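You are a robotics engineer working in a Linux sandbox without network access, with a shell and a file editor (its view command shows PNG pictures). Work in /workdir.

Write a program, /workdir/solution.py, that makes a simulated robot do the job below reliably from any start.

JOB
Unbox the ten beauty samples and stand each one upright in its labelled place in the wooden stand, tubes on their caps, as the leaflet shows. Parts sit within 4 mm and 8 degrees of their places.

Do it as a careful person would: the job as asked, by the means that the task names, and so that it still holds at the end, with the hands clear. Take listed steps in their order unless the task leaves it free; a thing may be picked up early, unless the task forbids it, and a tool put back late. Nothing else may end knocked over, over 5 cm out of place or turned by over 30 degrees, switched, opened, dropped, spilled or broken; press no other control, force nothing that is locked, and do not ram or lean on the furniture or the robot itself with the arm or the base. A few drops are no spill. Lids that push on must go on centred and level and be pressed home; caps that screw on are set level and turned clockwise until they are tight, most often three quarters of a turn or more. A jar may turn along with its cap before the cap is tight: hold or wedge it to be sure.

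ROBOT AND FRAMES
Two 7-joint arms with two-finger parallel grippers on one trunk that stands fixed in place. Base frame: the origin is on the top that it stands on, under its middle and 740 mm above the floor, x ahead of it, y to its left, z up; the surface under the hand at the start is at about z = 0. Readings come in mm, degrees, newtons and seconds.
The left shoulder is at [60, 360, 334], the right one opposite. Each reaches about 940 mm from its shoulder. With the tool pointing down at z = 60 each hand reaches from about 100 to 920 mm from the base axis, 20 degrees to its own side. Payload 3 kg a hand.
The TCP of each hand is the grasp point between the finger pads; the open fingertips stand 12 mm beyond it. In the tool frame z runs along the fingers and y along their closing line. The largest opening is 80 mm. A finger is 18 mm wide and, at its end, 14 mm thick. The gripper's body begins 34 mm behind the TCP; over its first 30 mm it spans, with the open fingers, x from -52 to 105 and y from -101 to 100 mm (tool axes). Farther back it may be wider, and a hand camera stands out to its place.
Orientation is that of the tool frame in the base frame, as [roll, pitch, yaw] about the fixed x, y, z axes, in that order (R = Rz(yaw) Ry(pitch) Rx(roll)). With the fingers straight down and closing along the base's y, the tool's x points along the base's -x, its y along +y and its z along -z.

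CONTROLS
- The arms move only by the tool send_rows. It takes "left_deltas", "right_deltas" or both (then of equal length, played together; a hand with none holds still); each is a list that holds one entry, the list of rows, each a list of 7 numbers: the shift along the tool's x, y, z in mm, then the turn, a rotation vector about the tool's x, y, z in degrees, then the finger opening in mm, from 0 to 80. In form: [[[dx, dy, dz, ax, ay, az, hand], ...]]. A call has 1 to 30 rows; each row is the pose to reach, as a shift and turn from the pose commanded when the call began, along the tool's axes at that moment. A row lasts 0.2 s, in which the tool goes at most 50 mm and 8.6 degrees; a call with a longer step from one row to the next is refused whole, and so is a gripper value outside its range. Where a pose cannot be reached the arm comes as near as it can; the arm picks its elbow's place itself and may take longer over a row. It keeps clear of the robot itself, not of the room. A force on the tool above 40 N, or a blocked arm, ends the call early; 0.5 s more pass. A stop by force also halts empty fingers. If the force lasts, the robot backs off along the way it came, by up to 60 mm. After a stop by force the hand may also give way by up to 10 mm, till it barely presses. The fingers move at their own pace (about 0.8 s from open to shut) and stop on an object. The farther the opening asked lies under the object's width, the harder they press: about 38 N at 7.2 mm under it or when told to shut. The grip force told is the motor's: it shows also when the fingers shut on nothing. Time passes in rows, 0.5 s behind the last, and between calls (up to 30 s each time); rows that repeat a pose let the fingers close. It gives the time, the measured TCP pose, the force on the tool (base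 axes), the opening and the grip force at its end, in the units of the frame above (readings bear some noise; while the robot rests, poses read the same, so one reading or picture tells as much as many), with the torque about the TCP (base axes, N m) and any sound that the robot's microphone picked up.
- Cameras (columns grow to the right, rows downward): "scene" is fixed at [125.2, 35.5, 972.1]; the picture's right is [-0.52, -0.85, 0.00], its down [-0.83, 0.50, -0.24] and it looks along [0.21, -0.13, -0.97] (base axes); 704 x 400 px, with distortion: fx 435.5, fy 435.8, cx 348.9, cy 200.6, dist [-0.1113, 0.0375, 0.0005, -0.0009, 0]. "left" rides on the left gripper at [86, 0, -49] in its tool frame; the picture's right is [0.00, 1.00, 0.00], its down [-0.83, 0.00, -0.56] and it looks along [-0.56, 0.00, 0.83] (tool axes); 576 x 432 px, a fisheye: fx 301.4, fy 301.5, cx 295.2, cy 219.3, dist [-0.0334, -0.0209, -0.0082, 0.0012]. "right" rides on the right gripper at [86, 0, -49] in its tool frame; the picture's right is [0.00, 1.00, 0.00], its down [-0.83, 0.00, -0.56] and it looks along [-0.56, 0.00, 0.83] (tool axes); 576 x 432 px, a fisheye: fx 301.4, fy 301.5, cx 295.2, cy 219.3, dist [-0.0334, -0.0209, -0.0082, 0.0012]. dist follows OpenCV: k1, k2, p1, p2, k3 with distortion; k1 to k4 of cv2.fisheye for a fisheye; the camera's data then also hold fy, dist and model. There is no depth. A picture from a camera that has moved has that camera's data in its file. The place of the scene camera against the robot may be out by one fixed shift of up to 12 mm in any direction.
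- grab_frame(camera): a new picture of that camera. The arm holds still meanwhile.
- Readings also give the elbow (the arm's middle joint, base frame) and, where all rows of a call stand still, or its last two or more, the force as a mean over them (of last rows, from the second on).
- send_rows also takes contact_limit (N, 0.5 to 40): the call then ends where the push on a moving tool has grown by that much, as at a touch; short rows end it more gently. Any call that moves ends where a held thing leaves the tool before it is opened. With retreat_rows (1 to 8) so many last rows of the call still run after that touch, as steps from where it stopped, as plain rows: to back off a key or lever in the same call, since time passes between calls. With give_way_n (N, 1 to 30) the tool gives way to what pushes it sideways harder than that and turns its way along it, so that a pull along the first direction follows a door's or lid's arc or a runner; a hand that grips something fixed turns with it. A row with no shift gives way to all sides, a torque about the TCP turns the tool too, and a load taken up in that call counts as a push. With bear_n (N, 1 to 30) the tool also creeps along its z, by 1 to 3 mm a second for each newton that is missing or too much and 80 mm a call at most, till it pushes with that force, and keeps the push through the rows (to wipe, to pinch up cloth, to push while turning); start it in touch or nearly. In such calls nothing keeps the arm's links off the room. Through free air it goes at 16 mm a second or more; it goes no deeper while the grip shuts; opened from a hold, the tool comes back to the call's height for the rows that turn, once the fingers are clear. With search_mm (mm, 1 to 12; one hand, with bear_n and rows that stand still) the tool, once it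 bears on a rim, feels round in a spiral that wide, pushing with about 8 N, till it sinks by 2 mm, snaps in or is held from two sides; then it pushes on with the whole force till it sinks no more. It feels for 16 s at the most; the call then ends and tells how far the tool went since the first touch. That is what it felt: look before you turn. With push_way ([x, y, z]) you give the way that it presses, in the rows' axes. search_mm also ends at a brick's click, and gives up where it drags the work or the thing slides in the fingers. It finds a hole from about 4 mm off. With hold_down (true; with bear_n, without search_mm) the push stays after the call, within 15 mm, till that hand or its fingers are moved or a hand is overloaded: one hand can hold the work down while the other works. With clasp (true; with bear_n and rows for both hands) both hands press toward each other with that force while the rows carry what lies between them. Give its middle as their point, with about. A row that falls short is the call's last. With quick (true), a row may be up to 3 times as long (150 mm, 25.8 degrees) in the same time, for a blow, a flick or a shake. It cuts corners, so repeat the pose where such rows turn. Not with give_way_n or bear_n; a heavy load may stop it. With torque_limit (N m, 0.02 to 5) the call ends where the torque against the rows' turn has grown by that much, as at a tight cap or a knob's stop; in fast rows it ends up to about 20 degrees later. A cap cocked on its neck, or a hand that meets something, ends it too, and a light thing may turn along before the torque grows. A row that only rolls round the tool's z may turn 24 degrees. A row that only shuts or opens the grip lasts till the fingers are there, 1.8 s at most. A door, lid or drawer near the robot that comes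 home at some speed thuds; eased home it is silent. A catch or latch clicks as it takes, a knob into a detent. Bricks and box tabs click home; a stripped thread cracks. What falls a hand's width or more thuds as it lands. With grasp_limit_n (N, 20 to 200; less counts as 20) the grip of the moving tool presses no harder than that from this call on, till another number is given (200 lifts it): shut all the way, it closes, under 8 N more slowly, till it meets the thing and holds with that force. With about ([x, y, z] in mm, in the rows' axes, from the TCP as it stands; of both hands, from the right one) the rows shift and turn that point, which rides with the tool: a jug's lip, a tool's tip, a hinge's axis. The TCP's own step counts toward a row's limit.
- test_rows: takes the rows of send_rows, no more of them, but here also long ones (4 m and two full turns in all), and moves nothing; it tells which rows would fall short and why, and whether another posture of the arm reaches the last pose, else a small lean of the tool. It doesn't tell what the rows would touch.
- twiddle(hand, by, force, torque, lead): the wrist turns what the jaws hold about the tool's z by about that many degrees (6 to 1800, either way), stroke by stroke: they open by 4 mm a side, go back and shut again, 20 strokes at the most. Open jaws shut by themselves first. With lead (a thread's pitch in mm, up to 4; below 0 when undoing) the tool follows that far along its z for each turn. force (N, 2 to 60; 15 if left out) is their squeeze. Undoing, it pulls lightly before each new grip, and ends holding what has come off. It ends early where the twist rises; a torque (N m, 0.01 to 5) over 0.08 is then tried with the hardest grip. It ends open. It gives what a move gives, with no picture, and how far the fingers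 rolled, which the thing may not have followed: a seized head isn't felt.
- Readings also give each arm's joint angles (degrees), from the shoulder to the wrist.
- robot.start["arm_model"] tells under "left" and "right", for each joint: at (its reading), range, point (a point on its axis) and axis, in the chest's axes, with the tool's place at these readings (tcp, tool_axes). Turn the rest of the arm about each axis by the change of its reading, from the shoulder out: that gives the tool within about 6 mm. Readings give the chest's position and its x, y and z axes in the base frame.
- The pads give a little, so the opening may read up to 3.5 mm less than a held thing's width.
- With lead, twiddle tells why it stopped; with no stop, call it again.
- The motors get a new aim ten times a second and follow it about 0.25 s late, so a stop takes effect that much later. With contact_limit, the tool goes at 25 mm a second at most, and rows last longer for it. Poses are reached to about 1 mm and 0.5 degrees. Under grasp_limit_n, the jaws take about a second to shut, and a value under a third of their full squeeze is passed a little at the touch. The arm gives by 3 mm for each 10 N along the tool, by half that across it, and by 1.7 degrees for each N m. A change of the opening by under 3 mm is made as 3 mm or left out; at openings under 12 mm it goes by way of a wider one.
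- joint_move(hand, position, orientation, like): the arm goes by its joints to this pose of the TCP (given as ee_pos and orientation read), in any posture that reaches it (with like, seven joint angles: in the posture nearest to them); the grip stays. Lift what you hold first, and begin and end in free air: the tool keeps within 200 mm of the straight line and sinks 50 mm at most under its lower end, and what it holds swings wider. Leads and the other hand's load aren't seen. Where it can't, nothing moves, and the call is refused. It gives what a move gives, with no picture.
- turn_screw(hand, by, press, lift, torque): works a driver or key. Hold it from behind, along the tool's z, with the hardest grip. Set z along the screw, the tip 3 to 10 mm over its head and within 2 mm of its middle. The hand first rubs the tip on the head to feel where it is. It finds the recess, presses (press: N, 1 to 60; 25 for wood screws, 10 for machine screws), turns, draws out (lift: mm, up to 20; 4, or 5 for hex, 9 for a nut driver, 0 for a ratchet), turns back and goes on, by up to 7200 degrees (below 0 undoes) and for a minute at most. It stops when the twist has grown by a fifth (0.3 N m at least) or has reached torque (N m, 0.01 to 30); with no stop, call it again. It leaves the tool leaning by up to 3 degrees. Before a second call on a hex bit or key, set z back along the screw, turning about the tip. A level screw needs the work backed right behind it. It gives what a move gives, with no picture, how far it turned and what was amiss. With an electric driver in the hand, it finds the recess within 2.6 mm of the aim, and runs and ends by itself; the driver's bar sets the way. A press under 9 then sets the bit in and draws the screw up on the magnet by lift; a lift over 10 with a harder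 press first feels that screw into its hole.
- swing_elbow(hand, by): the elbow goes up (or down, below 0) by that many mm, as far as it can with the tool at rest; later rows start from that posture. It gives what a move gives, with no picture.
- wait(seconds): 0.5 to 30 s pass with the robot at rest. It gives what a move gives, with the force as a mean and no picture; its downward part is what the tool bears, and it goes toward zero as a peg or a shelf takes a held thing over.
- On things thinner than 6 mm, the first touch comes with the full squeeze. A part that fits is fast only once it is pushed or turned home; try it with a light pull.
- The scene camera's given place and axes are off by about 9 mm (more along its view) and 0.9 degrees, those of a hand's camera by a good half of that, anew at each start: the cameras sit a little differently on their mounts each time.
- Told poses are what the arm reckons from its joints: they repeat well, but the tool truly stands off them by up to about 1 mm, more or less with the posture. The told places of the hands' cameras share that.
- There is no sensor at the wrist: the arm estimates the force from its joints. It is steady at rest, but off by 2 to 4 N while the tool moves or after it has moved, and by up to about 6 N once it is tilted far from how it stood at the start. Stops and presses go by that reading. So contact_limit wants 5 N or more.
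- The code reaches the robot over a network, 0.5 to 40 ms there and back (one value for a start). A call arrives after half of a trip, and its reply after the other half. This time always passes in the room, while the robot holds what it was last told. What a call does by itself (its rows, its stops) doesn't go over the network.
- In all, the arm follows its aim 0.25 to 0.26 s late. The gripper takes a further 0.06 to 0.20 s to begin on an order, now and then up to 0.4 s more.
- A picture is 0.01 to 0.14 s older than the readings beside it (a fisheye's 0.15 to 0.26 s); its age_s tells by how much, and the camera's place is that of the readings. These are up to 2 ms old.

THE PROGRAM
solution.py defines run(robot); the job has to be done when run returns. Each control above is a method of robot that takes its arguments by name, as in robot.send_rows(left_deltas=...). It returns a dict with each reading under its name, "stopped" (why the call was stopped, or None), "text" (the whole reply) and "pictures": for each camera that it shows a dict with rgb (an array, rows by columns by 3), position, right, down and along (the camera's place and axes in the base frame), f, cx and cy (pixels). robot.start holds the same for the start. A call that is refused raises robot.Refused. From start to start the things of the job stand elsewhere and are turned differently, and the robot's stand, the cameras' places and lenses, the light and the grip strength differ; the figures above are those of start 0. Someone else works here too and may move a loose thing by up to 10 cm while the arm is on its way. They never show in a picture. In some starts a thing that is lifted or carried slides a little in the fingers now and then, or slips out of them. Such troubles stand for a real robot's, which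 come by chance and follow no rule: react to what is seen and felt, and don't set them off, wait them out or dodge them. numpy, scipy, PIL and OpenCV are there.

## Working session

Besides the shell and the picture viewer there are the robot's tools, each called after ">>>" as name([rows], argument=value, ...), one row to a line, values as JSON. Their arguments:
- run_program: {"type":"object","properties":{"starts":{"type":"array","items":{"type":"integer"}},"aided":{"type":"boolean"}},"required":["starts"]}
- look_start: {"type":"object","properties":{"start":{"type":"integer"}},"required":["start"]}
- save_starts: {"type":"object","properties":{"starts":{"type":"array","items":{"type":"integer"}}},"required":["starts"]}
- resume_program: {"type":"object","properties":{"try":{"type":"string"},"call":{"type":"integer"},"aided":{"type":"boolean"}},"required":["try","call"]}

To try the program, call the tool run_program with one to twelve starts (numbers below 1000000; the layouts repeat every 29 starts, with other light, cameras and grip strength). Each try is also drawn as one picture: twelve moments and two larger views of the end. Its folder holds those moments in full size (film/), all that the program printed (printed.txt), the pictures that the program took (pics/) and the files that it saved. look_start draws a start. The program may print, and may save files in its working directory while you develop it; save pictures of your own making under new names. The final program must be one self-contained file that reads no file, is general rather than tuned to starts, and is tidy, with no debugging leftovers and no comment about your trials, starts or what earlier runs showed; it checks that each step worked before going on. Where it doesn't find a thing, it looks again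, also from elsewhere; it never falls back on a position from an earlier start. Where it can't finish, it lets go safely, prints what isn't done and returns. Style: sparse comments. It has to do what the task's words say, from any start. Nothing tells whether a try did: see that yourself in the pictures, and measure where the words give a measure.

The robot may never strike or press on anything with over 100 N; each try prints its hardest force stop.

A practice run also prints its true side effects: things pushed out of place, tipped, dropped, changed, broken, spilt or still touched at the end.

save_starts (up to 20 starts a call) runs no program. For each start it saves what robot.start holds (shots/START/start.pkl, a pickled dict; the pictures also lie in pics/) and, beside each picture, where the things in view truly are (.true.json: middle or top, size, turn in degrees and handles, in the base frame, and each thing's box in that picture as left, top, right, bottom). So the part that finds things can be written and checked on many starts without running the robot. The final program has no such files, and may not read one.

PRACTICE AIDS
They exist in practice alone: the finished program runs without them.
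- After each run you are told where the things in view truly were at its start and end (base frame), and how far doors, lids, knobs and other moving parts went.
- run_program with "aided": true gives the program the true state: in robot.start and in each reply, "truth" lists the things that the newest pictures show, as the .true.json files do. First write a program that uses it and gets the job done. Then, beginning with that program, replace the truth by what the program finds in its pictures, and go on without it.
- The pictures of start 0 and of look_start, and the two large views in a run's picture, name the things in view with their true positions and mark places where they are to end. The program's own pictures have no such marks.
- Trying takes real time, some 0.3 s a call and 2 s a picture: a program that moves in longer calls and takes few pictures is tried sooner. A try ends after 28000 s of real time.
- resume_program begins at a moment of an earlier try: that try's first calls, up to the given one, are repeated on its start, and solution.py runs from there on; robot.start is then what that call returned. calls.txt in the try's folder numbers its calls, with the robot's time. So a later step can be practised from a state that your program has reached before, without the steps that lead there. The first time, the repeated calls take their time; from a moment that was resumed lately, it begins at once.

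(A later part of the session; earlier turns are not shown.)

View /workdir/v/m.png

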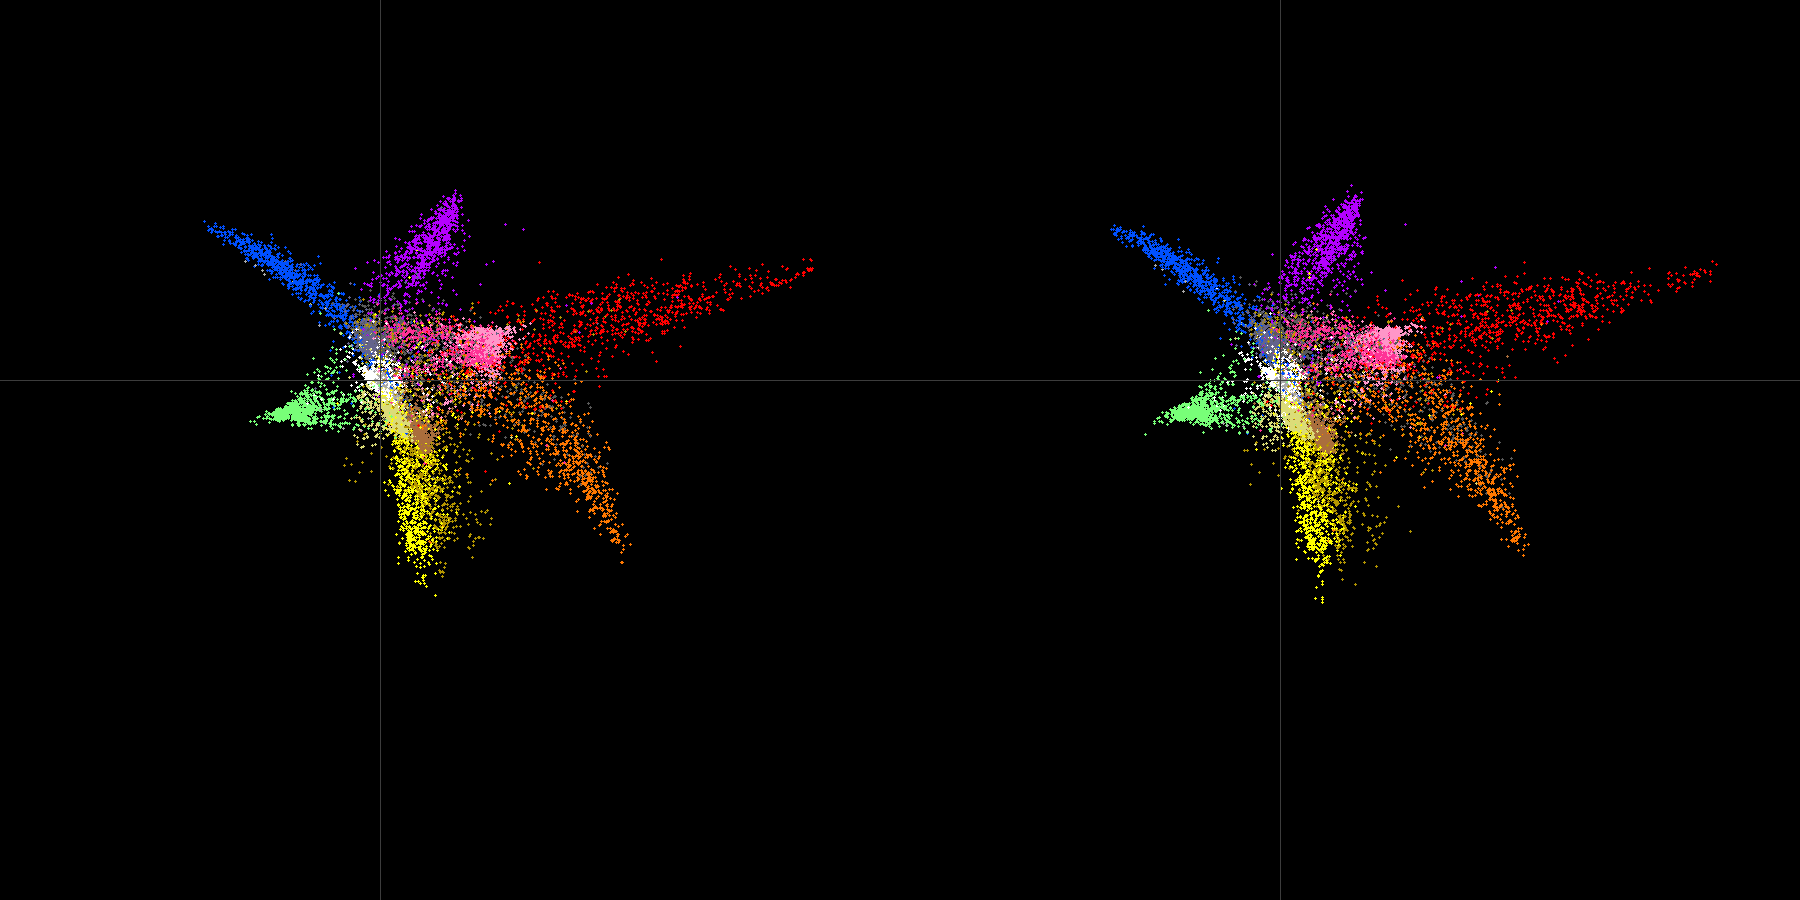

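```bash
cd /workdir; wc -l src/* dev/*.py dev/*.sh; cat src/a_geometry.py src/b_things.py
```

```text
   194 src/a_geometry.py
   100 src/b_things.py
   194 src/c_arm.py
   227 src/d_vision.py
   274 src/e_plan.py
    94 src/f_moves.py
   105 src/h_job.py
    64 dev/aided_eyes.py
    46 dev/ba0.py
    35 dev/cam.py
    28 dev/colours.py
    12 dev/dbg.py
    12 dev/dbg2.py
    12 dev/dbg3.py
    36 dev/e1.py
    27 dev/e2.py
    42 dev/e3.py
    33 dev/e4.py
    29 dev/e5.py
    34 dev/kin.py
    16 dev/land.py
    15 dev/lay.py
    30 dev/lib0.py
    38 dev/lib1.py
    38 dev/mock.py
    16 dev/ov_links.py
    15 dev/servo.py
    28 dev/shape.py
    15 dev/sheet.py
    35 dev/spy.py
    51 dev/vz.py
     1 dev/build_aided.sh
     2 dev/tr.sh
  1898 total
"""Stands the ten beauty samples from the box in the wooden stand, in the leaflet's order.

Lengths are in mm, angles in degrees, poses are 4 x 4 matrices in the base frame.
"""
import heapq
import itertools
from collections import Counter, namedtuple
from functools import cache, cached_property

import cv2
import numpy as np
from scipy.spatial import ConvexHull
from scipy.spatial.transform import Rotation

X, Y, Z = 0, 1, 2
UP = np.array([0.0, 0.0, 1.0])


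class Setback(Exception):
    """A step did not work out."""


# ---------------------------------------------------------------- geometry

def rot(axis, degrees):
    angle = np.radians(np.asarray(degrees, float))
    i, j = (axis + 1) % 3, (axis + 2) % 3
    matrix = np.zeros(angle.shape + (3, 3))
    matrix[..., axis, axis] = 1
    matrix[..., i, i] = matrix[..., j, j] = np.cos(angle)
    matrix[..., j, i] = np.sin(angle)
    matrix[..., i, j] = -np.sin(angle)
    return matrix


def pose(place=(0, 0, 0), turn=np.eye(3)):
    place, turn = np.asarray(place, float), np.asarray(turn, float)
    frame = np.zeros(np.broadcast_shapes(place.shape[:-1], turn.shape[:-2]) + (4, 4))
    frame[..., :3, :3], frame[..., :3, 3], frame[..., 3, 3] = turn, place, 1
    return frame


def spun(axis, degrees):
    return pose(turn=rot(axis, degrees))


def inverse(frame):
    return np.linalg.inv(frame)


def carry(frame, points):
    return np.asarray(points, float) @ np.swapaxes(frame[..., :3, :3], -1, -2) + frame[..., None, :3, 3]


def times(matrices, vectors):
    return np.einsum('...ij,...j->...i', matrices, np.asarray(vectors, float))


def raised(frame, height):
    return pose(height * UP) @ frame


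def from_step(step):
    """The pose that a shift and a rotation vector stand for."""
    step = np.asarray(step, float)
    return pose(step[..., :3], Rotation.from_rotvec(step[..., 3:], degrees=True).as_matrix())


def step_between(start, end):
    change = inverse(start) @ end
    return np.r_[change[:3, 3], Rotation.from_matrix(change[:3, :3]).as_rotvec(degrees=True)]


def size(vectors):
    return np.linalg.norm(vectors, axis=-1)


def unit(vectors):
    return vectors / (size(vectors)[..., None] + 1e-12)


def tilt_of(frame):
    return np.degrees(np.arccos(np.clip(frame[2, 2], -1, 1)))


def grid(*axes):
    return np.stack(np.meshgrid(*axes, indexing='ij'), -1).reshape(-1, len(axes)).astype(float)


BEVELS = unit(np.delete(grid(*[(-1, 0, 1)] * 3), 13, 0))


class Hull:
    """A convex solid."""

    def __init__(self, corners, colour=None):
        self.corners, self.colour = np.asarray(corners, float), colour
        hull = ConvexHull(self.corners)
        self.faces, self.face_normals = self.corners[hull.simplices], hull.equations[:, :3]
        self.normals = np.unique(np.vstack([self.face_normals, BEVELS]).round(4), axis=0)
        self.extent = (self.corners @ self.normals.T).max(0)
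        low, high = self.corners.min(0), self.corners.max(0)
        self.middle, self.half = (low + high) / 2, (high - low) / 2
        face, side = np.nonzero(hull.neighbors > np.arange(len(hull.neighbors))[:, None])
        flanks = self.face_normals[np.c_[face, hull.neighbors[face, side]]]
        bent = size(flanks[:, 0] - flanks[:, 1]) > 1e-3
        self.edges = self.faces[face[:, None], (side[:, None] + (1, 2)) % 3][bent]
        self.flanks = flanks[bent]

    def distance(self, points):
        return (points @ self.normals.T - self.extent).max(-1)

    def hides(self, eye, points):
        """Whether the lines of sight from the eye to the points pass through the solid."""
        room = self.extent - 0.2 - self.normals @ eye
        rate = (points - eye) @ self.normals.T + 1e-9
        enter = np.where(rate < 0, room / rate, 0).max(-1)
        return np.maximum(enter, 0) < np.minimum(np.where(rate > 0, room / rate, 1).min(-1), 1)

    def seen_edges(self, eye):
        """(edges, whether each is part of the contour) of the contour and the creases that face the eye."""
        facing = times(self.flanks, eye - self.edges[:, 0]) > 0
        contour = facing[:, 0] != facing[:, 1]
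        seen = contour | (facing[:, 0] & (size(self.flanks[:, 0] - self.flanks[:, 1]) > 1))
        return self.edges[seen], contour[seen]

    @cache
    def skin(self, spacing):
        """Points spread over the surface, and the normals there."""
        points, normals = [self.corners], [unit(self.corners - self.middle)]
        for face, normal in zip(self.faces, self.face_normals):
            shares = np.linspace(0, 1, int(2 * size(face - np.roll(face, 1, 0)).max() / spacing) + 2)
            shares = grid(shares, shares)
            points.append(face[0] + shares[shares.sum(1) < 1.001] @ (face[1:] - face[0]))
            normals.append(np.tile(normal, (len(points[-1]), 1)))
        points, normals = np.vstack(points), np.vstack(normals)
        kept = np.unique(np.round(points / spacing), axis=0, return_index=True)[1]
        return points[kept], normals[kept]


def block(x, y, z, colour=None):
    return Hull(grid(x, y, z), colour)


def circle(sides):
    angles = np.arange(sides) * 2 * np.pi / sides
    return np.c_[np.cos(angles), np.sin(angles)] / np.cos(np.pi / sides) ** 0.67


SQUARE = np.array([(1, 1), (-1, 1), (-1, -1), (1, -1)])
ROUNDED_SQUARE = np.vstack([SQUARE * corner for corner in ((1, 0.72), (0.915, 0.915), (0.72, 1))])


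def lofted(colour, shape, *sections):
    """A solid through sections (z, half depth, half width) of the shape."""
    return Hull(np.vstack([np.c_[shape * half, np.full(len(shape), z)] for z, *half in sections]), colour)


def barrel(colour, low, high, diameter, upper_diameter=None):
    foot, top = diameter / 2, (upper_diameter or diameter) / 2
    return lofted(colour, circle(24), (low, foot, foot), (high, top, top))


def placed(frame, hulls):
    return [(frame, hull) for hull in hulls]


def hidden(eye, points, solids):
    found, sights = np.zeros(len(points), bool), unit(points - eye)
    for frame, hull in solids:
        turn, place = frame[:3, :3], frame[:3, 3]
        toward = turn @ hull.middle + place - eye
        near = np.flatnonzero(~found & (size(np.cross(sights, toward)) < size(hull.half)))
        if len(near):
            found[near] = hull.hides((eye - place) @ turn, (points[near] - place) @ turn)
    return found


def clearance(points, radii, solids, enough=40.0):
    """The least gap between balls and placed solids, counted up to enough."""
    gap = enough
    if solids:
        radii = np.broadcast_to(radii, len(points))
        low, high = points.min(0) - radii.max(), points.max(0) + radii.max()
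        for frame, hull in solids:
            turn, place = frame[:3, :3], frame[:3, 3]
            middle, half = turn @ hull.middle + place, abs(turn) @ hull.half + max(gap, 0)
            if (middle + half > low).all() and (middle - half < high).all():
                near = np.flatnonzero(abs(points[:, Z] - middle[Z]) - radii < half[Z])
                for axis in (X, Y):
                    near = near[abs(points[near, axis] - middle[axis]) - radii[near] < half[axis]]
                if len(near):
                    gap = min(gap, (hull.distance((points[near] - place) @ turn) - radii[near]).min())
    return gap


# ---------------------------------------------------------------- the things
# A thing's frame is at the middle of its foot, with z up and its label facing -x.

Hole = namedtuple('Hole', 'x y top depth width round')
HOLE_DEPTH = 20
FOAM_TOP, POCKET_FLOOR = 24, 4
ANY_WAY, BOTH_WAYS, BY_FACES = range(0, 360, 5), (0, 90, 180, 270), (90, 270)


class Thing:
    """marks: lines on it that can be seen, as (colour, edges, directions away from that colour)."""

    def __init__(self, name, hulls, marks=()):
        self.name, self.hulls, self.marks, self.pose = name, hulls, marks, None
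        self.corners = np.vstack([hull.corners for hull in hulls])
        self.girth = 2 * np.ptp(self.corners, axis=0).sum()

    def solids(self):
        return [] if self.pose is None else placed(self.pose, self.hulls)


class Sample(Thing):
    """symmetry: the turn about z that leaves its shape alone; ways, heights: where the fingers can hold it."""

    def __init__(self, name, hulls, hole, packed, symmetry, ways, heights):
        super().__init__(name, hulls)
        self.hole, self.packed, self.symmetry, self.ways, self.heights = hole, packed, symmetry, ways, heights
        self.length = self.corners[:, Z].max()
        self.skin = np.vstack([hull.skin(4)[0] for hull in hulls])
        self.seat = pose((hole.x, hole.y, hole.top - HOLE_DEPTH))
        self.thin = self.corners[:, X].max() < 5
        self.done = False
        self.failures = Counter()


def sachet(width, thickness, length):
    pillow = [(0.05, 0.15), (0.2, 0.68), (0.35, 0.95), (0.5, 1), (0.65, 0.95), (0.8, 0.68), (0.95, 0.15)]
    return [block((-0.4, 0.4), (-width / 2, width / 2), (0, length), 'cream'),
            lofted('cream', circle(12), *[(z * length, t * thickness / 2, width / 2 - 4) for z, t in pillow])]


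def tube(colour, diameter, cap, width, length):
    radius = diameter / 2
    belly = np.array([(cap, radius, radius), (length, 0.5, width / 2)]).T @ (0.68, 0.32) + (0, 0.2, 0.45)
    return [barrel('white', 0.5, cap, diameter),
            lofted(colour, circle(24), (cap, radius, radius), belly, (length, 0.5, width / 2))]


def make_samples():
    def pocket(x, y):
        return pose((x, y, POCKET_FLOOR))

    def lying(x, y, z, tilt):
        return pose((x, y, z), rot(Y, tilt))

    return [
        Sample('large sachet', sachet(75, 8, 100), Hole(45, 98.5, 46, 9.6, 80, False),
               pocket(90, 85), 180, BY_FACES, (88, 92, 96)),
        Sample('small sachet', sachet(60, 6, 80), Hole(45, 12, 46, 8.6, 65, False),
               pocket(90, -95), 180, BY_FACES, (70, 74, 78)),
        Sample('shampoo can', [barrel('blue', 1, 76, 35.2), barrel('white', 76, 106, 34.6)],
               Hole(46.4, -58.4, 46, 38, 38, True), pocket(88, -8), 10, ANY_WAY, (92, 98)),
        Sample('mask tube', tube('mint', 27.2, 21.5, 41.2, 95), Hole(46.5, -118.7, 46, 30, 30, True),
               lying(-108, 90, 40.5, 99), 180, BOTH_WAYS, (76, 82, 88)),
        Sample('hand cream', tube('pink', 22.2, 20, 33.3, 85), Hole(-30, 123.5, 28, 25, 25, True),
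               lying(-104, -88, 38.5, 99), 180, BOTH_WAYS, (68, 74, 80)),
        Sample('nail polish', [lofted('orange', ROUNDED_SQUARE, (0, 14, 14), (34, 14, 14), (36, 13, 13)),
                               barrel('black', 36, 68, 15.2, 13.8)],
               Hole(-30, 71.1, 28, 31, 31, False), pocket(28, -100), 90, ANY_WAY, (58, 62, 66)),
        Sample('scent vial', [barrel('yellow', 0, 44, 17.2), barrel('gold', 44, 64, 16)],
               Hole(-30, 24, 28, 20, 20, True), pocket(30, 100), 10, ANY_WAY, (56, 60, 64)),
        Sample('lipstick', [block((-10, 10), (-10, 10), (0, 28), 'gold'), block((-10, 10), (-10, 10), (28, 70), 'red')],
               Hole(-30, -18.1, 28, 23, 23, False), pocket(28, -35), 90, BOTH_WAYS, (60, 64, 68, 71)),
        Sample('lip balm', [barrel('purple', 0.3, 38, 34.2)], Hole(-30, -67.4, 28, 37, 37, True),
               pocket(28, 35), 10, ANY_WAY, (36, 39, 42)),
        Sample('serum carton', [block((-10, 10), (-16, 16), (0, 75), 'white')], Hole(-30, -122.6, 28, 23, 35, False),
               lying(-100.5, 0, 34, 90), 180, BOTH_WAYS, (62, 67, 72)),
    ]


def rim(hole):
    shape = circle(32) if hole.round else SQUARE
    corners = np.c_[shape * (hole.depth / 2, hole.width / 2) + (hole.x, hole.y), np.full(len(shape), hole.top)]
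    edges = np.stack([corners, np.roll(corners, -1, 0)], 1)
    return 'wood', edges, unit(np.cross(UP, edges[:, 1] - edges[:, 0]))


STAND = [block((-75, 0), (-150, 150), (0, 28), 'wood'), block((0, 75), (-150, 150), (0, 46), 'wood')]
BOX_HALF, BOX_TOP = (128, 145), 34
BOX = ([block((-125, 125), (-142, 142), (0, FOAM_TOP), 'dark')]
       + [block((x - 1.5, x + 1.5), (-145, 145), (0, BOX_TOP), 'rose') for x in (-126.5, 126.5)]
       + [block((-128, 128), (y - 1.5, y + 1.5), (0, BOX_TOP), 'rose') for y in (-143.5, 143.5)])
LEAFLET = [block((0, 150), (-450, 450), (0, 300))]
LEAFLET_LEAN = 27
WALL = [block((0, 300), (-1500, 1500), (0, 1500))]
ROOM = placed(pose(), [block((-300, 1500), (-1500, 1500), (-100, 0)),
                       block((-150, 55), (-50, 65), (0, 200)), block((-300, 10), (-30, 45), (200, 700))])
TOPMOST = 135
```

```bash
cd /workdir; cat src/c_arm.py src/d_vision.py
```

```text
# ---------------------------------------------------------------- the arms

DOWN = np.diag([-1.0, 1.0, -1.0])
FINGERTIP = 12
CAMERA_PLACE, CAMERA_DIP = np.array([86.0, 0.0, -49.0]), 55.8
FINGER = np.array([(x, y, z) for x in (-9, 9) for y, z in ((0, 12), (14, 12), (27, -24), (27, -34), (0, -8), (8, -34))])
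FINGERS = {side: Hull(FINGER * (1, side, 1)) for side in (-1, 1)}
PALM = [lofted(None, SQUARE, (-34, 21, 102), (-60, 24, 102), (-100, 31, 102)),
        block((-52, -25), (-17, 17), (-78, -37)),
        block((76, 113), (-17, 17), (-78, -38)),
        block((25, 90), (-8, 8), (-105, -65)),
        block((-28, 28), (-98, 98), (-140, -100)),
        lofted(None, circle(12), (-100, 47, 47), (-190, 47, 47))]
FINGER_SKIN = FINGERS[1].skin(4)[0]
PALM_SKIN = np.vstack([hull.skin(spacing)[0] for hull, spacing in zip(PALM, (9, 8, 9, 14, 22, 22))])
LINK_RADII = np.r_[80, 76, 76, 70, 62, np.full(17, 58)]
FOREARM = np.array([(0, 0, -330), (0, 0, -265), (0, 30, -205), (0, 60, -140), (0, 68, -70), (0, 70, 0), (0, 0, 0)])


def hand_solids(tool, opening):
    return placed(tool, PALM) + [(tool @ pose((0, side * opening / 2, 0)), FINGERS[side]) for side in FINGERS]


def hand_balls(tool, opening):
    finger = FINGER_SKIN + (0, opening / 2, 0)
    points = np.vstack([finger, finger * (1, -1, 1), PALM_SKIN])
    return carry(tool, points), np.r_[np.zeros(2 * len(finger)), np.full(len(PALM_SKIN), 2.0)]


def gaps_to_links(points, links):
    return (size(points[:, None] - links) - LINK_RADII[:len(links)]).min(1)


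class Arm:
    UPPER, FORE, WRIST = np.array([82.5, 0, 316]), np.array([-82.5, 0, 384]), np.array([-88.0, 0, 207])

    def __init__(self, robot, name):
        self.robot, self.name = robot, name
        model = robot.start['arm_model'][name]
        self.limits = np.array(model['range'])
        self.shoulder = np.array(model['point'][0]) + robot.start['chest position']
        self.side = 1 if name == 'left' else -1
        self.signs = np.where(np.arange(7) % 2, 1, -self.side)
        self.read(robot.start)
        self.aim, self.asked = self.tool, min(80.0, self.opening)
        self.held, self.hold = None, None
        camera = robot.start['pictures'][name]
        axes = Rotation.from_matrix(np.transpose([camera[key] for key in ('right', 'down', 'along')])).as_matrix()
        self.mount = pose(CAMERA_PLACE, self.tool[:3, :3].T @ axes)

    def read(self, reply):
        def value(key):
            return np.array(reply[f'{self.name}_{key}'], float)

        self.tool = pose(value('ee_pos'), Rotation.from_euler('xyz', value('orientation'), degrees=True).as_matrix())
        self.joints, self.force = value('joint angles'), value('force')
        self.opening, self.squeeze = float(value('opening')), float(value('grip_force'))

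    def chain(self, joints):
        turns = list(itertools.accumulate(
            (rot(Y if i % 2 else Z, angle) for i, angle in enumerate(joints * self.signs)), np.matmul))
        elbow = self.shoulder + turns[2] @ self.UPPER
        wrist = elbow + turns[3] @ self.FORE
        return turns, elbow, wrist, pose(wrist + turns[5] @ self.WRIST, turns[6])

    def tool_at(self, joints):
        return self.chain(joints)[3]

    def links(self, joints):
        """Middles of balls that cover the links; the first 12 are the column and the upper arm."""
        turns, elbow, wrist, tool = self.chain(joints)
        return np.vstack([self.shoulder * (1, 1, 0) + (15, 0, 10),
                          np.linspace(self.shoulder * (1, 1, 0.25), self.shoulder, 5),
                          self.shoulder + np.outer((-70, 70), turns[1][:, Y]),
                          self.shoulder + np.outer((75, 145, 215), turns[2][:, Z]),
                          elbow - turns[2] @ (45, 0, 55),
                          elbow + np.outer((-55, 55), turns[3][:, Y]),
                          carry(pose(wrist, turns[4]), FOREARM * (1, -self.side, 1)),
                          carry(tool, [(0, 0, -215)])])

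    def margin(self, joints):
        return np.minimum(joints - self.limits[:, 0], self.limits[:, 1] - joints)

    def postures(self, tool):
        """Joint angles that reach the pose, for a range of angles of the last joint."""
        last = np.arange(self.limits[6, 0] + 4, self.limits[6, 1] - 3, 2.5) * self.signs[6]
        hand = tool[:3, :3] @ rot(Z, -last)
        span = tool[:3, 3] - times(hand, self.WRIST) - self.shoulder
        upper, fore = size(self.UPPER), size(self.FORE)
        straight = np.arcsin(self.UPPER[X] / upper) - np.arcsin(self.FORE[X] / fore)
        found = []
        with np.errstate(invalid='ignore', divide='ignore'):
            bend = np.degrees(straight + np.arccos((size(span) ** 2 - upper ** 2 - fore ** 2) / (2 * upper * fore)))
            in_fore = times(rot(Y, -bend), self.UPPER) + self.FORE
            in_hand = times(np.swapaxes(hand, 1, 2), span)
            for flip in (1, -1):
                nod = (flip * np.arccos(in_fore[:, Z] / np.hypot(in_hand[:, X], in_hand[:, Z]))
                       - np.arctan2(in_hand[:, X], in_hand[:, Z]))
                nod = (np.degrees(nod) + 107) % 360 - 107
                across = times(rot(Y, nod), in_hand) / in_fore[:, :1]
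                roll = np.degrees(np.arctan2(-across[:, Y], across[:, X]))
                arm = hand @ rot(Y, -nod) @ rot(Z, -roll) @ rot(Y, -bend)
                for back in (1, -1):
                    first = np.degrees([np.arctan2(back * arm[:, 1, 2], back * arm[:, 0, 2]),
                                        back * np.arccos(np.clip(arm[:, 2, 2], -1, 1)),
                                        np.arctan2(back * arm[:, 2, 1], -back * arm[:, 2, 0])])
                    found.append(np.c_[first.T, bend, roll, nod, last] * self.signs)
        found = np.vstack(found)
        return found[self.margin(found).min(-1) > 4]

    def strain(self, joints):
        """How awkward postures are: near a joint's end, stretched out, or with the elbow to the side."""
        tight = np.maximum(0, 1 - self.margin(joints) / (25, 20, 25, 15, 25, 20, 14))
        stretched = np.maximum(0, 1 - (joints[..., 3] - 27) / 35)
        twisted = (joints[..., [0, 2, 4]] / (130, 70, 90)) ** 2
        return 10 * (tight ** 2).sum(-1) + 10 * stretched ** 2 + twisted.sum(-1)

    def follow(self, tools):
        """(strain, postures) for passing smoothly through the poses, or None."""
        costs = trails = None
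        for tool in tools:
            found = self.postures(tool)
            if not len(found):
                return None
            strain = self.strain(found) / len(tools)
            kept = np.argsort(strain)[:60]
            found, strain = found[kept], strain[kept]
            if trails is None:
                costs, trails = strain, found[:, None]
            else:
                total = costs + (size(found[:, None] - trails[:, -1]) / 45) ** 4
                costs = total.min(1) + strain
                trails = np.concatenate([trails[total.argmin(1)], found[:, None]], 1)
        return costs.min(), trails[costs.argmin()]

    def balls(self, joints, opening, load=None):
        """Balls that cover the hand and its load, given as (sample, hold)."""
        tool = self.tool_at(joints)
        points, radii = hand_balls(tool, opening)
        if load:
            sample, hold = load
            points = np.vstack([points, carry(tool @ inverse(hold), sample.skin[::3])])
            radii = np.r_[radii, np.full(len(points) - len(radii), 2.0)]
        return points, radii

    def load(self):
        return (self.held, self.hold) if self.held else None

    def solids(self):
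        return hand_solids(self.tool, self.opening)

    def rows(self, goals, openings=None, **limits):
        """Moves through the poses, one row each; tells whether the last one was reached."""
        openings = openings or [self.asked] * len(goals)
        rows = [[*map(float, step_between(self.aim, goal)), float(opening)] for goal, opening in zip(goals, openings)]
        reply = self.robot.send_rows(**{f'{self.name}_deltas': [rows]}, **limits)
        self.read(reply)
        self.asked = openings[-1]
        miss = step_between(goals[-1], self.tool)
        reached = not reply['stopped'] and size(miss[:3]) < 4 and size(miss[3:]) < 3
        self.aim = goals[-1] if reached else self.tool
        return reached

    def line(self, start, goal, pace):
        step = step_between(start, goal)
        count = int(np.clip(np.ceil(max(size(step[:3]) / pace, size(step[3:]) / 6)), 1, 24))
        return list(start @ from_step(np.outer(np.arange(1, count + 1) / count, step)))

    def glide(self, goal, pace=30, opening=None, **limits):
        goals = self.line(self.aim, goal, pace) + [goal]
        return self.rows(goals, None if opening is None else [opening] * len(goals), **limits)

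    def trimmed(self, goal):
        """The goal, with half of what the motors now leave over taken out."""
        return pose((self.aim[:3, 3] - self.tool[:3, 3]) / 2) @ goal

    def set_fingers(self, opening):
        self.rows([self.aim], [opening])

    def swing(self, joints):
        """Goes to the posture by the joints; tells whether it got there."""
        goal = self.tool_at(joints)
        angles = Rotation.from_matrix(goal[:3, :3]).as_euler('xyz', degrees=True)
        try:
            reply = self.robot.joint_move(hand=self.name, position=goal[:3, 3].tolist(), orientation=angles.tolist(),
                                          like=joints.tolist())
        except self.robot.Refused:
            return False
        self.read(reply)
        reached = not reply['stopped'] and size(self.tool[:3, 3] - goal[:3, 3]) < 6
        self.aim = goal if reached else self.tool
        return reached


# ---------------------------------------------------------------- fitting shapes to pictures

Outline = namedtuple('Outline', 'points along outward contour colours')
Patch = namedtuple('Patch', 'points colours')
Match = namedtuple('Match', 'steps edges colour seen')
DIRECTIONS = 8


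def spread_along(edges, spacing):
    """Points at even spacing on a set of edges, and the edge that each lies on."""
    ends = np.cumsum(size(edges[:, 1] - edges[:, 0]))
    at = np.arange(spacing / 2, ends[-1], spacing)
    index = np.searchsorted(ends, at)
    return edges[index, 1] - unit(edges[index, 1] - edges[index, 0]) * (ends[index] - at)[:, None], index


def outline_of(thing, eye, spacing):
    """The thing's edges as seen from the eye, all in its own frame; outward leads away from the named colour."""
    parts = []
    for hull in thing.hulls:
        edges, contour = hull.seen_edges(eye)
        points, index = spread_along(edges, spacing)
        along = unit(edges[index, 1] - edges[index, 0])
        outward = unit(np.cross(along, points - eye))
        outward *= np.sign((outward * (points - hull.middle)).sum(1))[:, None]
        parts.append((points, along, outward, contour[index], np.full(len(points), hull.colour)))
    for colour, edges, outward in thing.marks:
        points, index = spread_along(edges, spacing / 2)
        parts.append((points, unit(edges[index, 1] - edges[index, 0]), outward[index],
                      np.ones(len(points), bool), np.full(len(points), colour)))
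    return Outline(*map(np.concatenate, zip(*parts)))


def chosen(record, kept):
    return type(record)(*(field[kept] for field in record))


class View:
    """A picture of a hand's camera, with the things that stood in front of others when it was taken."""

    def __init__(self, arm, picture, blockers):
        self.arm, self.tool, self.opening, self.blockers = arm, arm.tool, arm.opening, blockers
        self.focal, self.centre = np.array([picture['f'], picture['fy']]), np.array([picture['cx'], picture['cy']])
        self.warp = np.r_[picture['dist'][::-1], 1]
        self.image = cv2.GaussianBlur(picture['rgb'].astype(np.float32), (0, 0), 0.7)
        self.last_pixel = np.array(self.image.shape[1::-1]) - 1
        self.shares = {}

    @property
    def camera(self):
        return self.tool @ self.arm.mount

    def project(self, points):
        """Pixels of points in the camera's frame."""
        aside = np.hypot(points[..., X], points[..., Y]) + 1e-6
        angle = np.minimum(np.arctan2(aside, points[..., Z]), 1.3)
        return points[..., :2] * (angle * np.polyval(self.warp, angle ** 2) / aside)[..., None] * self.focal + self.centre

    def shows(self, pixels, border=5):
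        return ((pixels > border) & (pixels < self.last_pixel - border)).all(-1) & (size(pixels - self.centre) < 288 - border)

    def index(self, pixels):
        whole = np.clip(pixels + 0.5, 0, self.last_pixel).astype(int)
        return whole[..., 1], whole[..., 0]

    def sample(self, image, pixels):
        return cv2.remap(image, pixels.astype(np.float32), None, cv2.INTER_CUBIC)

    @cached_property
    def mixed(self):
        """Brightness and two colour differences, weighted so that shadows count for less than colours."""
        return self.image @ np.float32([[0.33, 0.9, 0.45], [0.33, -0.9, 0.45], [0.33, 0, -0.9]])

    @cached_property
    def grain(self):
        return np.median(size(self.mixed - cv2.GaussianBlur(self.mixed, (0, 0), 1.5))[60:300, 100:-100])

    def firmness(self, slope, brightness):
        """0 to 1: how far a slope stands out from the grain and from soft shading."""
        return slope ** 2 / (slope ** 2 + (0.9 * self.grain + 0.012 * brightness) ** 2 + 0.1)

    @cached_property
    def edge_distances(self):
        """For each direction, the distance of every pixel from the nearest edge across that direction."""
        smooth = cv2.GaussianBlur(self.mixed, (0, 0), 0.8)
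        slopes = np.stack([cv2.Sobel(smooth, -1, *order, scale=1 / 8) for order in ((1, 0), (0, 1))], -1)
        slope = np.take_along_axis(slopes, size(slopes).argmax(2)[..., None, None], 2)[:, :, 0]
        scaled = (slope * 40 / (0.5 * self.grain + 0.012 * smooth[..., :1] + 0.25)).clip(-9000, 9000).astype(np.int16)
        edges = cv2.Canny(scaled[..., 0].copy(), scaled[..., 1].copy(), 35, 70, L2gradient=True) > 0
        direction = np.arctan2(slope[..., 1], slope[..., 0]) / np.pi * DIRECTIONS
        return np.array([cv2.distanceTransform(np.uint8(~edges | (abs((direction - k + 4) % DIRECTIONS - 4) > 1)), cv2.DIST_L2, 3)
                         for k in range(DIRECTIONS)])

    def likeness(self, colours, pixels):
        """0 to 1: how well the pixels (last axis: one for each of the colours) show them."""
        found = np.zeros(pixels.shape[:-1], np.float32)
        for colour in set(colours):
            found[..., colours == colour] = self.share(colour)[self.index(pixels[..., colours == colour, :])]
        return found

    def share(self, colour):
        return np.ones(self.image.shape[:2], np.float32)


class Sighting:
    """A thing in a view; frame(steps) gives its pose in the camera's frame for the unknown steps."""

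    def __init__(self, view, thing, frame, blockers):
        self.view, self.thing, self.frame, self.blockers = view, thing, frame, blockers

    def pixels(self, points, steps):
        return self.view.project(carry(self.frame(steps), points))

    def visible(self, points, steps):
        frame = self.frame(steps)
        kept = self.view.shows(self.pixels(points, steps)) & ~hidden(inverse(frame)[:3, 3], points, placed(pose(), self.thing.hulls))
        camera = self.view.camera
        kept[kept] = ~hidden(camera[:3, 3], carry(camera @ frame, points[kept]), self.blockers)
        return kept

    def outline(self, steps, count):
        """About that many points of the visible outline, and the picture's directions across it."""
        eye = inverse(self.frame(steps))[:3, 3]
        outline = outline_of(self.thing, eye, max(self.thing.girth / count, size(eye) / 200))
        outline = chosen(outline, self.visible(outline.points, steps))
        here, along, outward = (self.pixels(outline.points + 0.1 * shift, steps) for shift in (0, outline.along, outline.outward))
        across = unit((along - here)[:, ::-1] * (1, -1))
        return outline, across * np.sign((across * (outward - here)).sum(1))[:, None]

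    def patches(self, steps, count):
        """Points well inside the thing's parts, and points just outside them, with the parts' colours."""
        eye = inverse(self.frame(steps))[:3, 3]
        inner = []
        for hull in self.thing.hulls:
            points, normals = hull.skin(self.thing.girth / 70)
            kept = (normals * unit(eye - points)).sum(1) > 0.15
            inner.append((points[kept], np.full(kept.sum(), hull.colour)))
        inner = Patch(*map(np.concatenate, zip(*inner)))
        inner = chosen(inner, self.visible(inner.points, steps))
        outline = self.outline(steps, count)[0]
        outer = Patch(outline.points + outline.outward * self.thing.girth / 90, outline.colours)
        clear = ~hidden(eye, eye + 2 * (outer.points - eye), placed(pose(), self.thing.hulls))
        return chosen(inner, slice(None, None, len(inner.points) // count + 1)), chosen(outer, clear & outline.contour)

    def rough_scores(self, steps, trials, slack):
        """How well the picture bears out each of the trials near steps, and the weight of that."""
        outline, across = self.outline(steps, 70)
        inner, outer = self.patches(steps, 50)
        if len(across) < 6 or len(inner.points) < 3:
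            return 0, 0
        frames = self.frame(trials)
        edge, inside, outside = (self.view.project(carry(frames, part.points)) for part in (outline, inner, outer))
        direction = np.round(np.arctan2(across[:, 1], across[:, 0]) / np.pi * DIRECTIONS).astype(int) % DIRECTIONS
        near = np.exp(-(self.view.edge_distances[(direction, *self.view.index(edge))] / slack) ** 2)
        colour = (self.view.likeness(inner.colours, inside) * self.view.shows(inside)).mean(1)
        spill = self.view.likeness(outer.colours, outside).sum(1) / max(len(outer.points), 1)
        return np.average(near, 1, 0.4 + 0.6 * outline.contour) + colour * (1 - 0.7 * spill), len(across)

    def edges_across(self, steps, reach):
        """For points of the outline: pixels moved per unknown, and the offsets and weights of the edges nearby."""
        outline, across = self.outline(steps, 240)
        if len(across) < 4:
            return np.zeros((0, len(steps))), np.zeros((0, 3)), np.zeros((0, 3)), outline
        here = self.pixels(outline.points, steps)
        moved = self.pixels(outline.points, steps + 0.01 * np.eye(len(steps)))
        rates = ((moved - here) * across).sum(-1).T / 0.01
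        offsets = np.arange(-reach - 3, reach + 3.1, 0.5)
        line = here[:, None] + offsets[:, None] * across[:, None]
        beside = across[:, None, ::-1] * (1, -1)
        profile = sum(self.view.sample(self.view.mixed, line + shift * beside) for shift in (-1.5, 0, 1.5)) / 3
        slope = size(profile[:, 6:-4] - profile[:, 4:-6])
        before, peak, after = slope[:, :-2], slope[:, 1:-1], slope[:, 2:]
        offsets = offsets[6:-6] + 0.25 * ((after - before) / (2 * peak - before - after + 1e-6)).clip(-1, 1)
        weights = (peak >= before) * (peak > after) * self.view.firmness(peak, profile[:, 6:-6, 0])
        weights *= (peak / (peak.max(1, keepdims=True) + 1e-6)) ** 0.3
        # Print makes thin lines; a true edge parts two areas, with the thing's colour on the inner side.
        weights *= (size(profile[:, 12:] - profile[:, :-12]) / (2 * peak + 1e-6)).clip(0.25, 1)
        weights *= 0.4 + 0.6 * self.view.likeness(outline.colours, line[:, 1:-11].swapaxes(0, 1)).T
        best = np.argsort(-weights, 1)[:, :3]
        return rates, np.take_along_axis(offsets, best, 1), np.take_along_axis(weights, best, 1), outline


class Fit:
    """Finds the steps that bring the sightings onto their pictures; spread is how far off each may be."""

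    def __init__(self, sightings, spread):
        self.sightings, self.spread = sightings, np.asarray(spread, float) + 1e-3
        self.random = np.random.default_rng(0)

    def rough(self, start, scatter=None, rounds=4, count=300):
        """(score, steps) by ever narrower random trials."""
        steps, shape = np.array(start, float), np.diag(self.spread if scatter is None else scatter)
        for slack in np.geomspace(6, 2, rounds):
            trials = steps + np.r_[np.zeros((1, len(steps))), self.random.normal(size=(count, len(steps)))] @ shape
            scores, weights = zip(*(sighting.rough_scores(steps, trials, slack) for sighting in self.sightings))
            if not sum(weights):
                return 0, steps
            scores = sum(score * weight for score, weight in zip(scores, weights)) / sum(weights)
            scores = scores - 0.02 * np.log1p(size(trials / self.spread) ** 2)
            order = np.argsort(-scores)[:count // 20]
            steps = trials[order[0]]
            shape = np.linalg.cholesky(np.cov(trials[order].T) + 0.1 * shape.T @ shape + 1e-9 * np.eye(len(steps))).T
        return scores[order[0]], steps

    def fine(self, steps, reaches=(4, 3, 2.5)):
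        """Settles the outlines on the edges nearby."""
        for reach in reaches:
            found = [sighting.edges_across(steps, reach) for sighting in self.sightings]
            rates, offsets, weights = (np.concatenate(parts) for parts in list(zip(*found))[:3])
            contour = np.concatenate([part[3].contour[:len(part[0])] for part in found])
            change = np.zeros(len(steps))
            for slack in np.geomspace(reach / 1.7, reach / 4, 8):
                misses = offsets - (rates @ change)[:, None]
                pulls = weights * np.exp(-0.5 * (misses / slack) ** 2)
                shares = pulls / (pulls.sum(1, keepdims=True) + 0.15) * (0.5 + 0.5 * contour)[:, None] * 0.25 / slack ** 2
                prior = 1 / self.spread ** 2
                information = rates.T * shares.sum(1) @ rates + np.diag(prior)
                change += np.linalg.solve(information, rates.T @ (shares * misses).sum(1) - prior * (steps + change))
            steps = steps + change
        self.covariance = np.linalg.inv(information)
        near = (weights * np.exp(-0.5 * misses ** 2)).max(1, initial=0)[contour]
        colours = [sighting.view.likeness(inner.colours, sighting.pixels(inner.points, steps))
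                   for sighting in self.sightings for inner in sighting.patches(steps, 80)[:1]]
        colours = np.concatenate(colours)
        return Match(steps, np.minimum(near * 2, 1).sum() / max(len(near), 1), colours.sum() / max(len(colours), 1), len(near))
```

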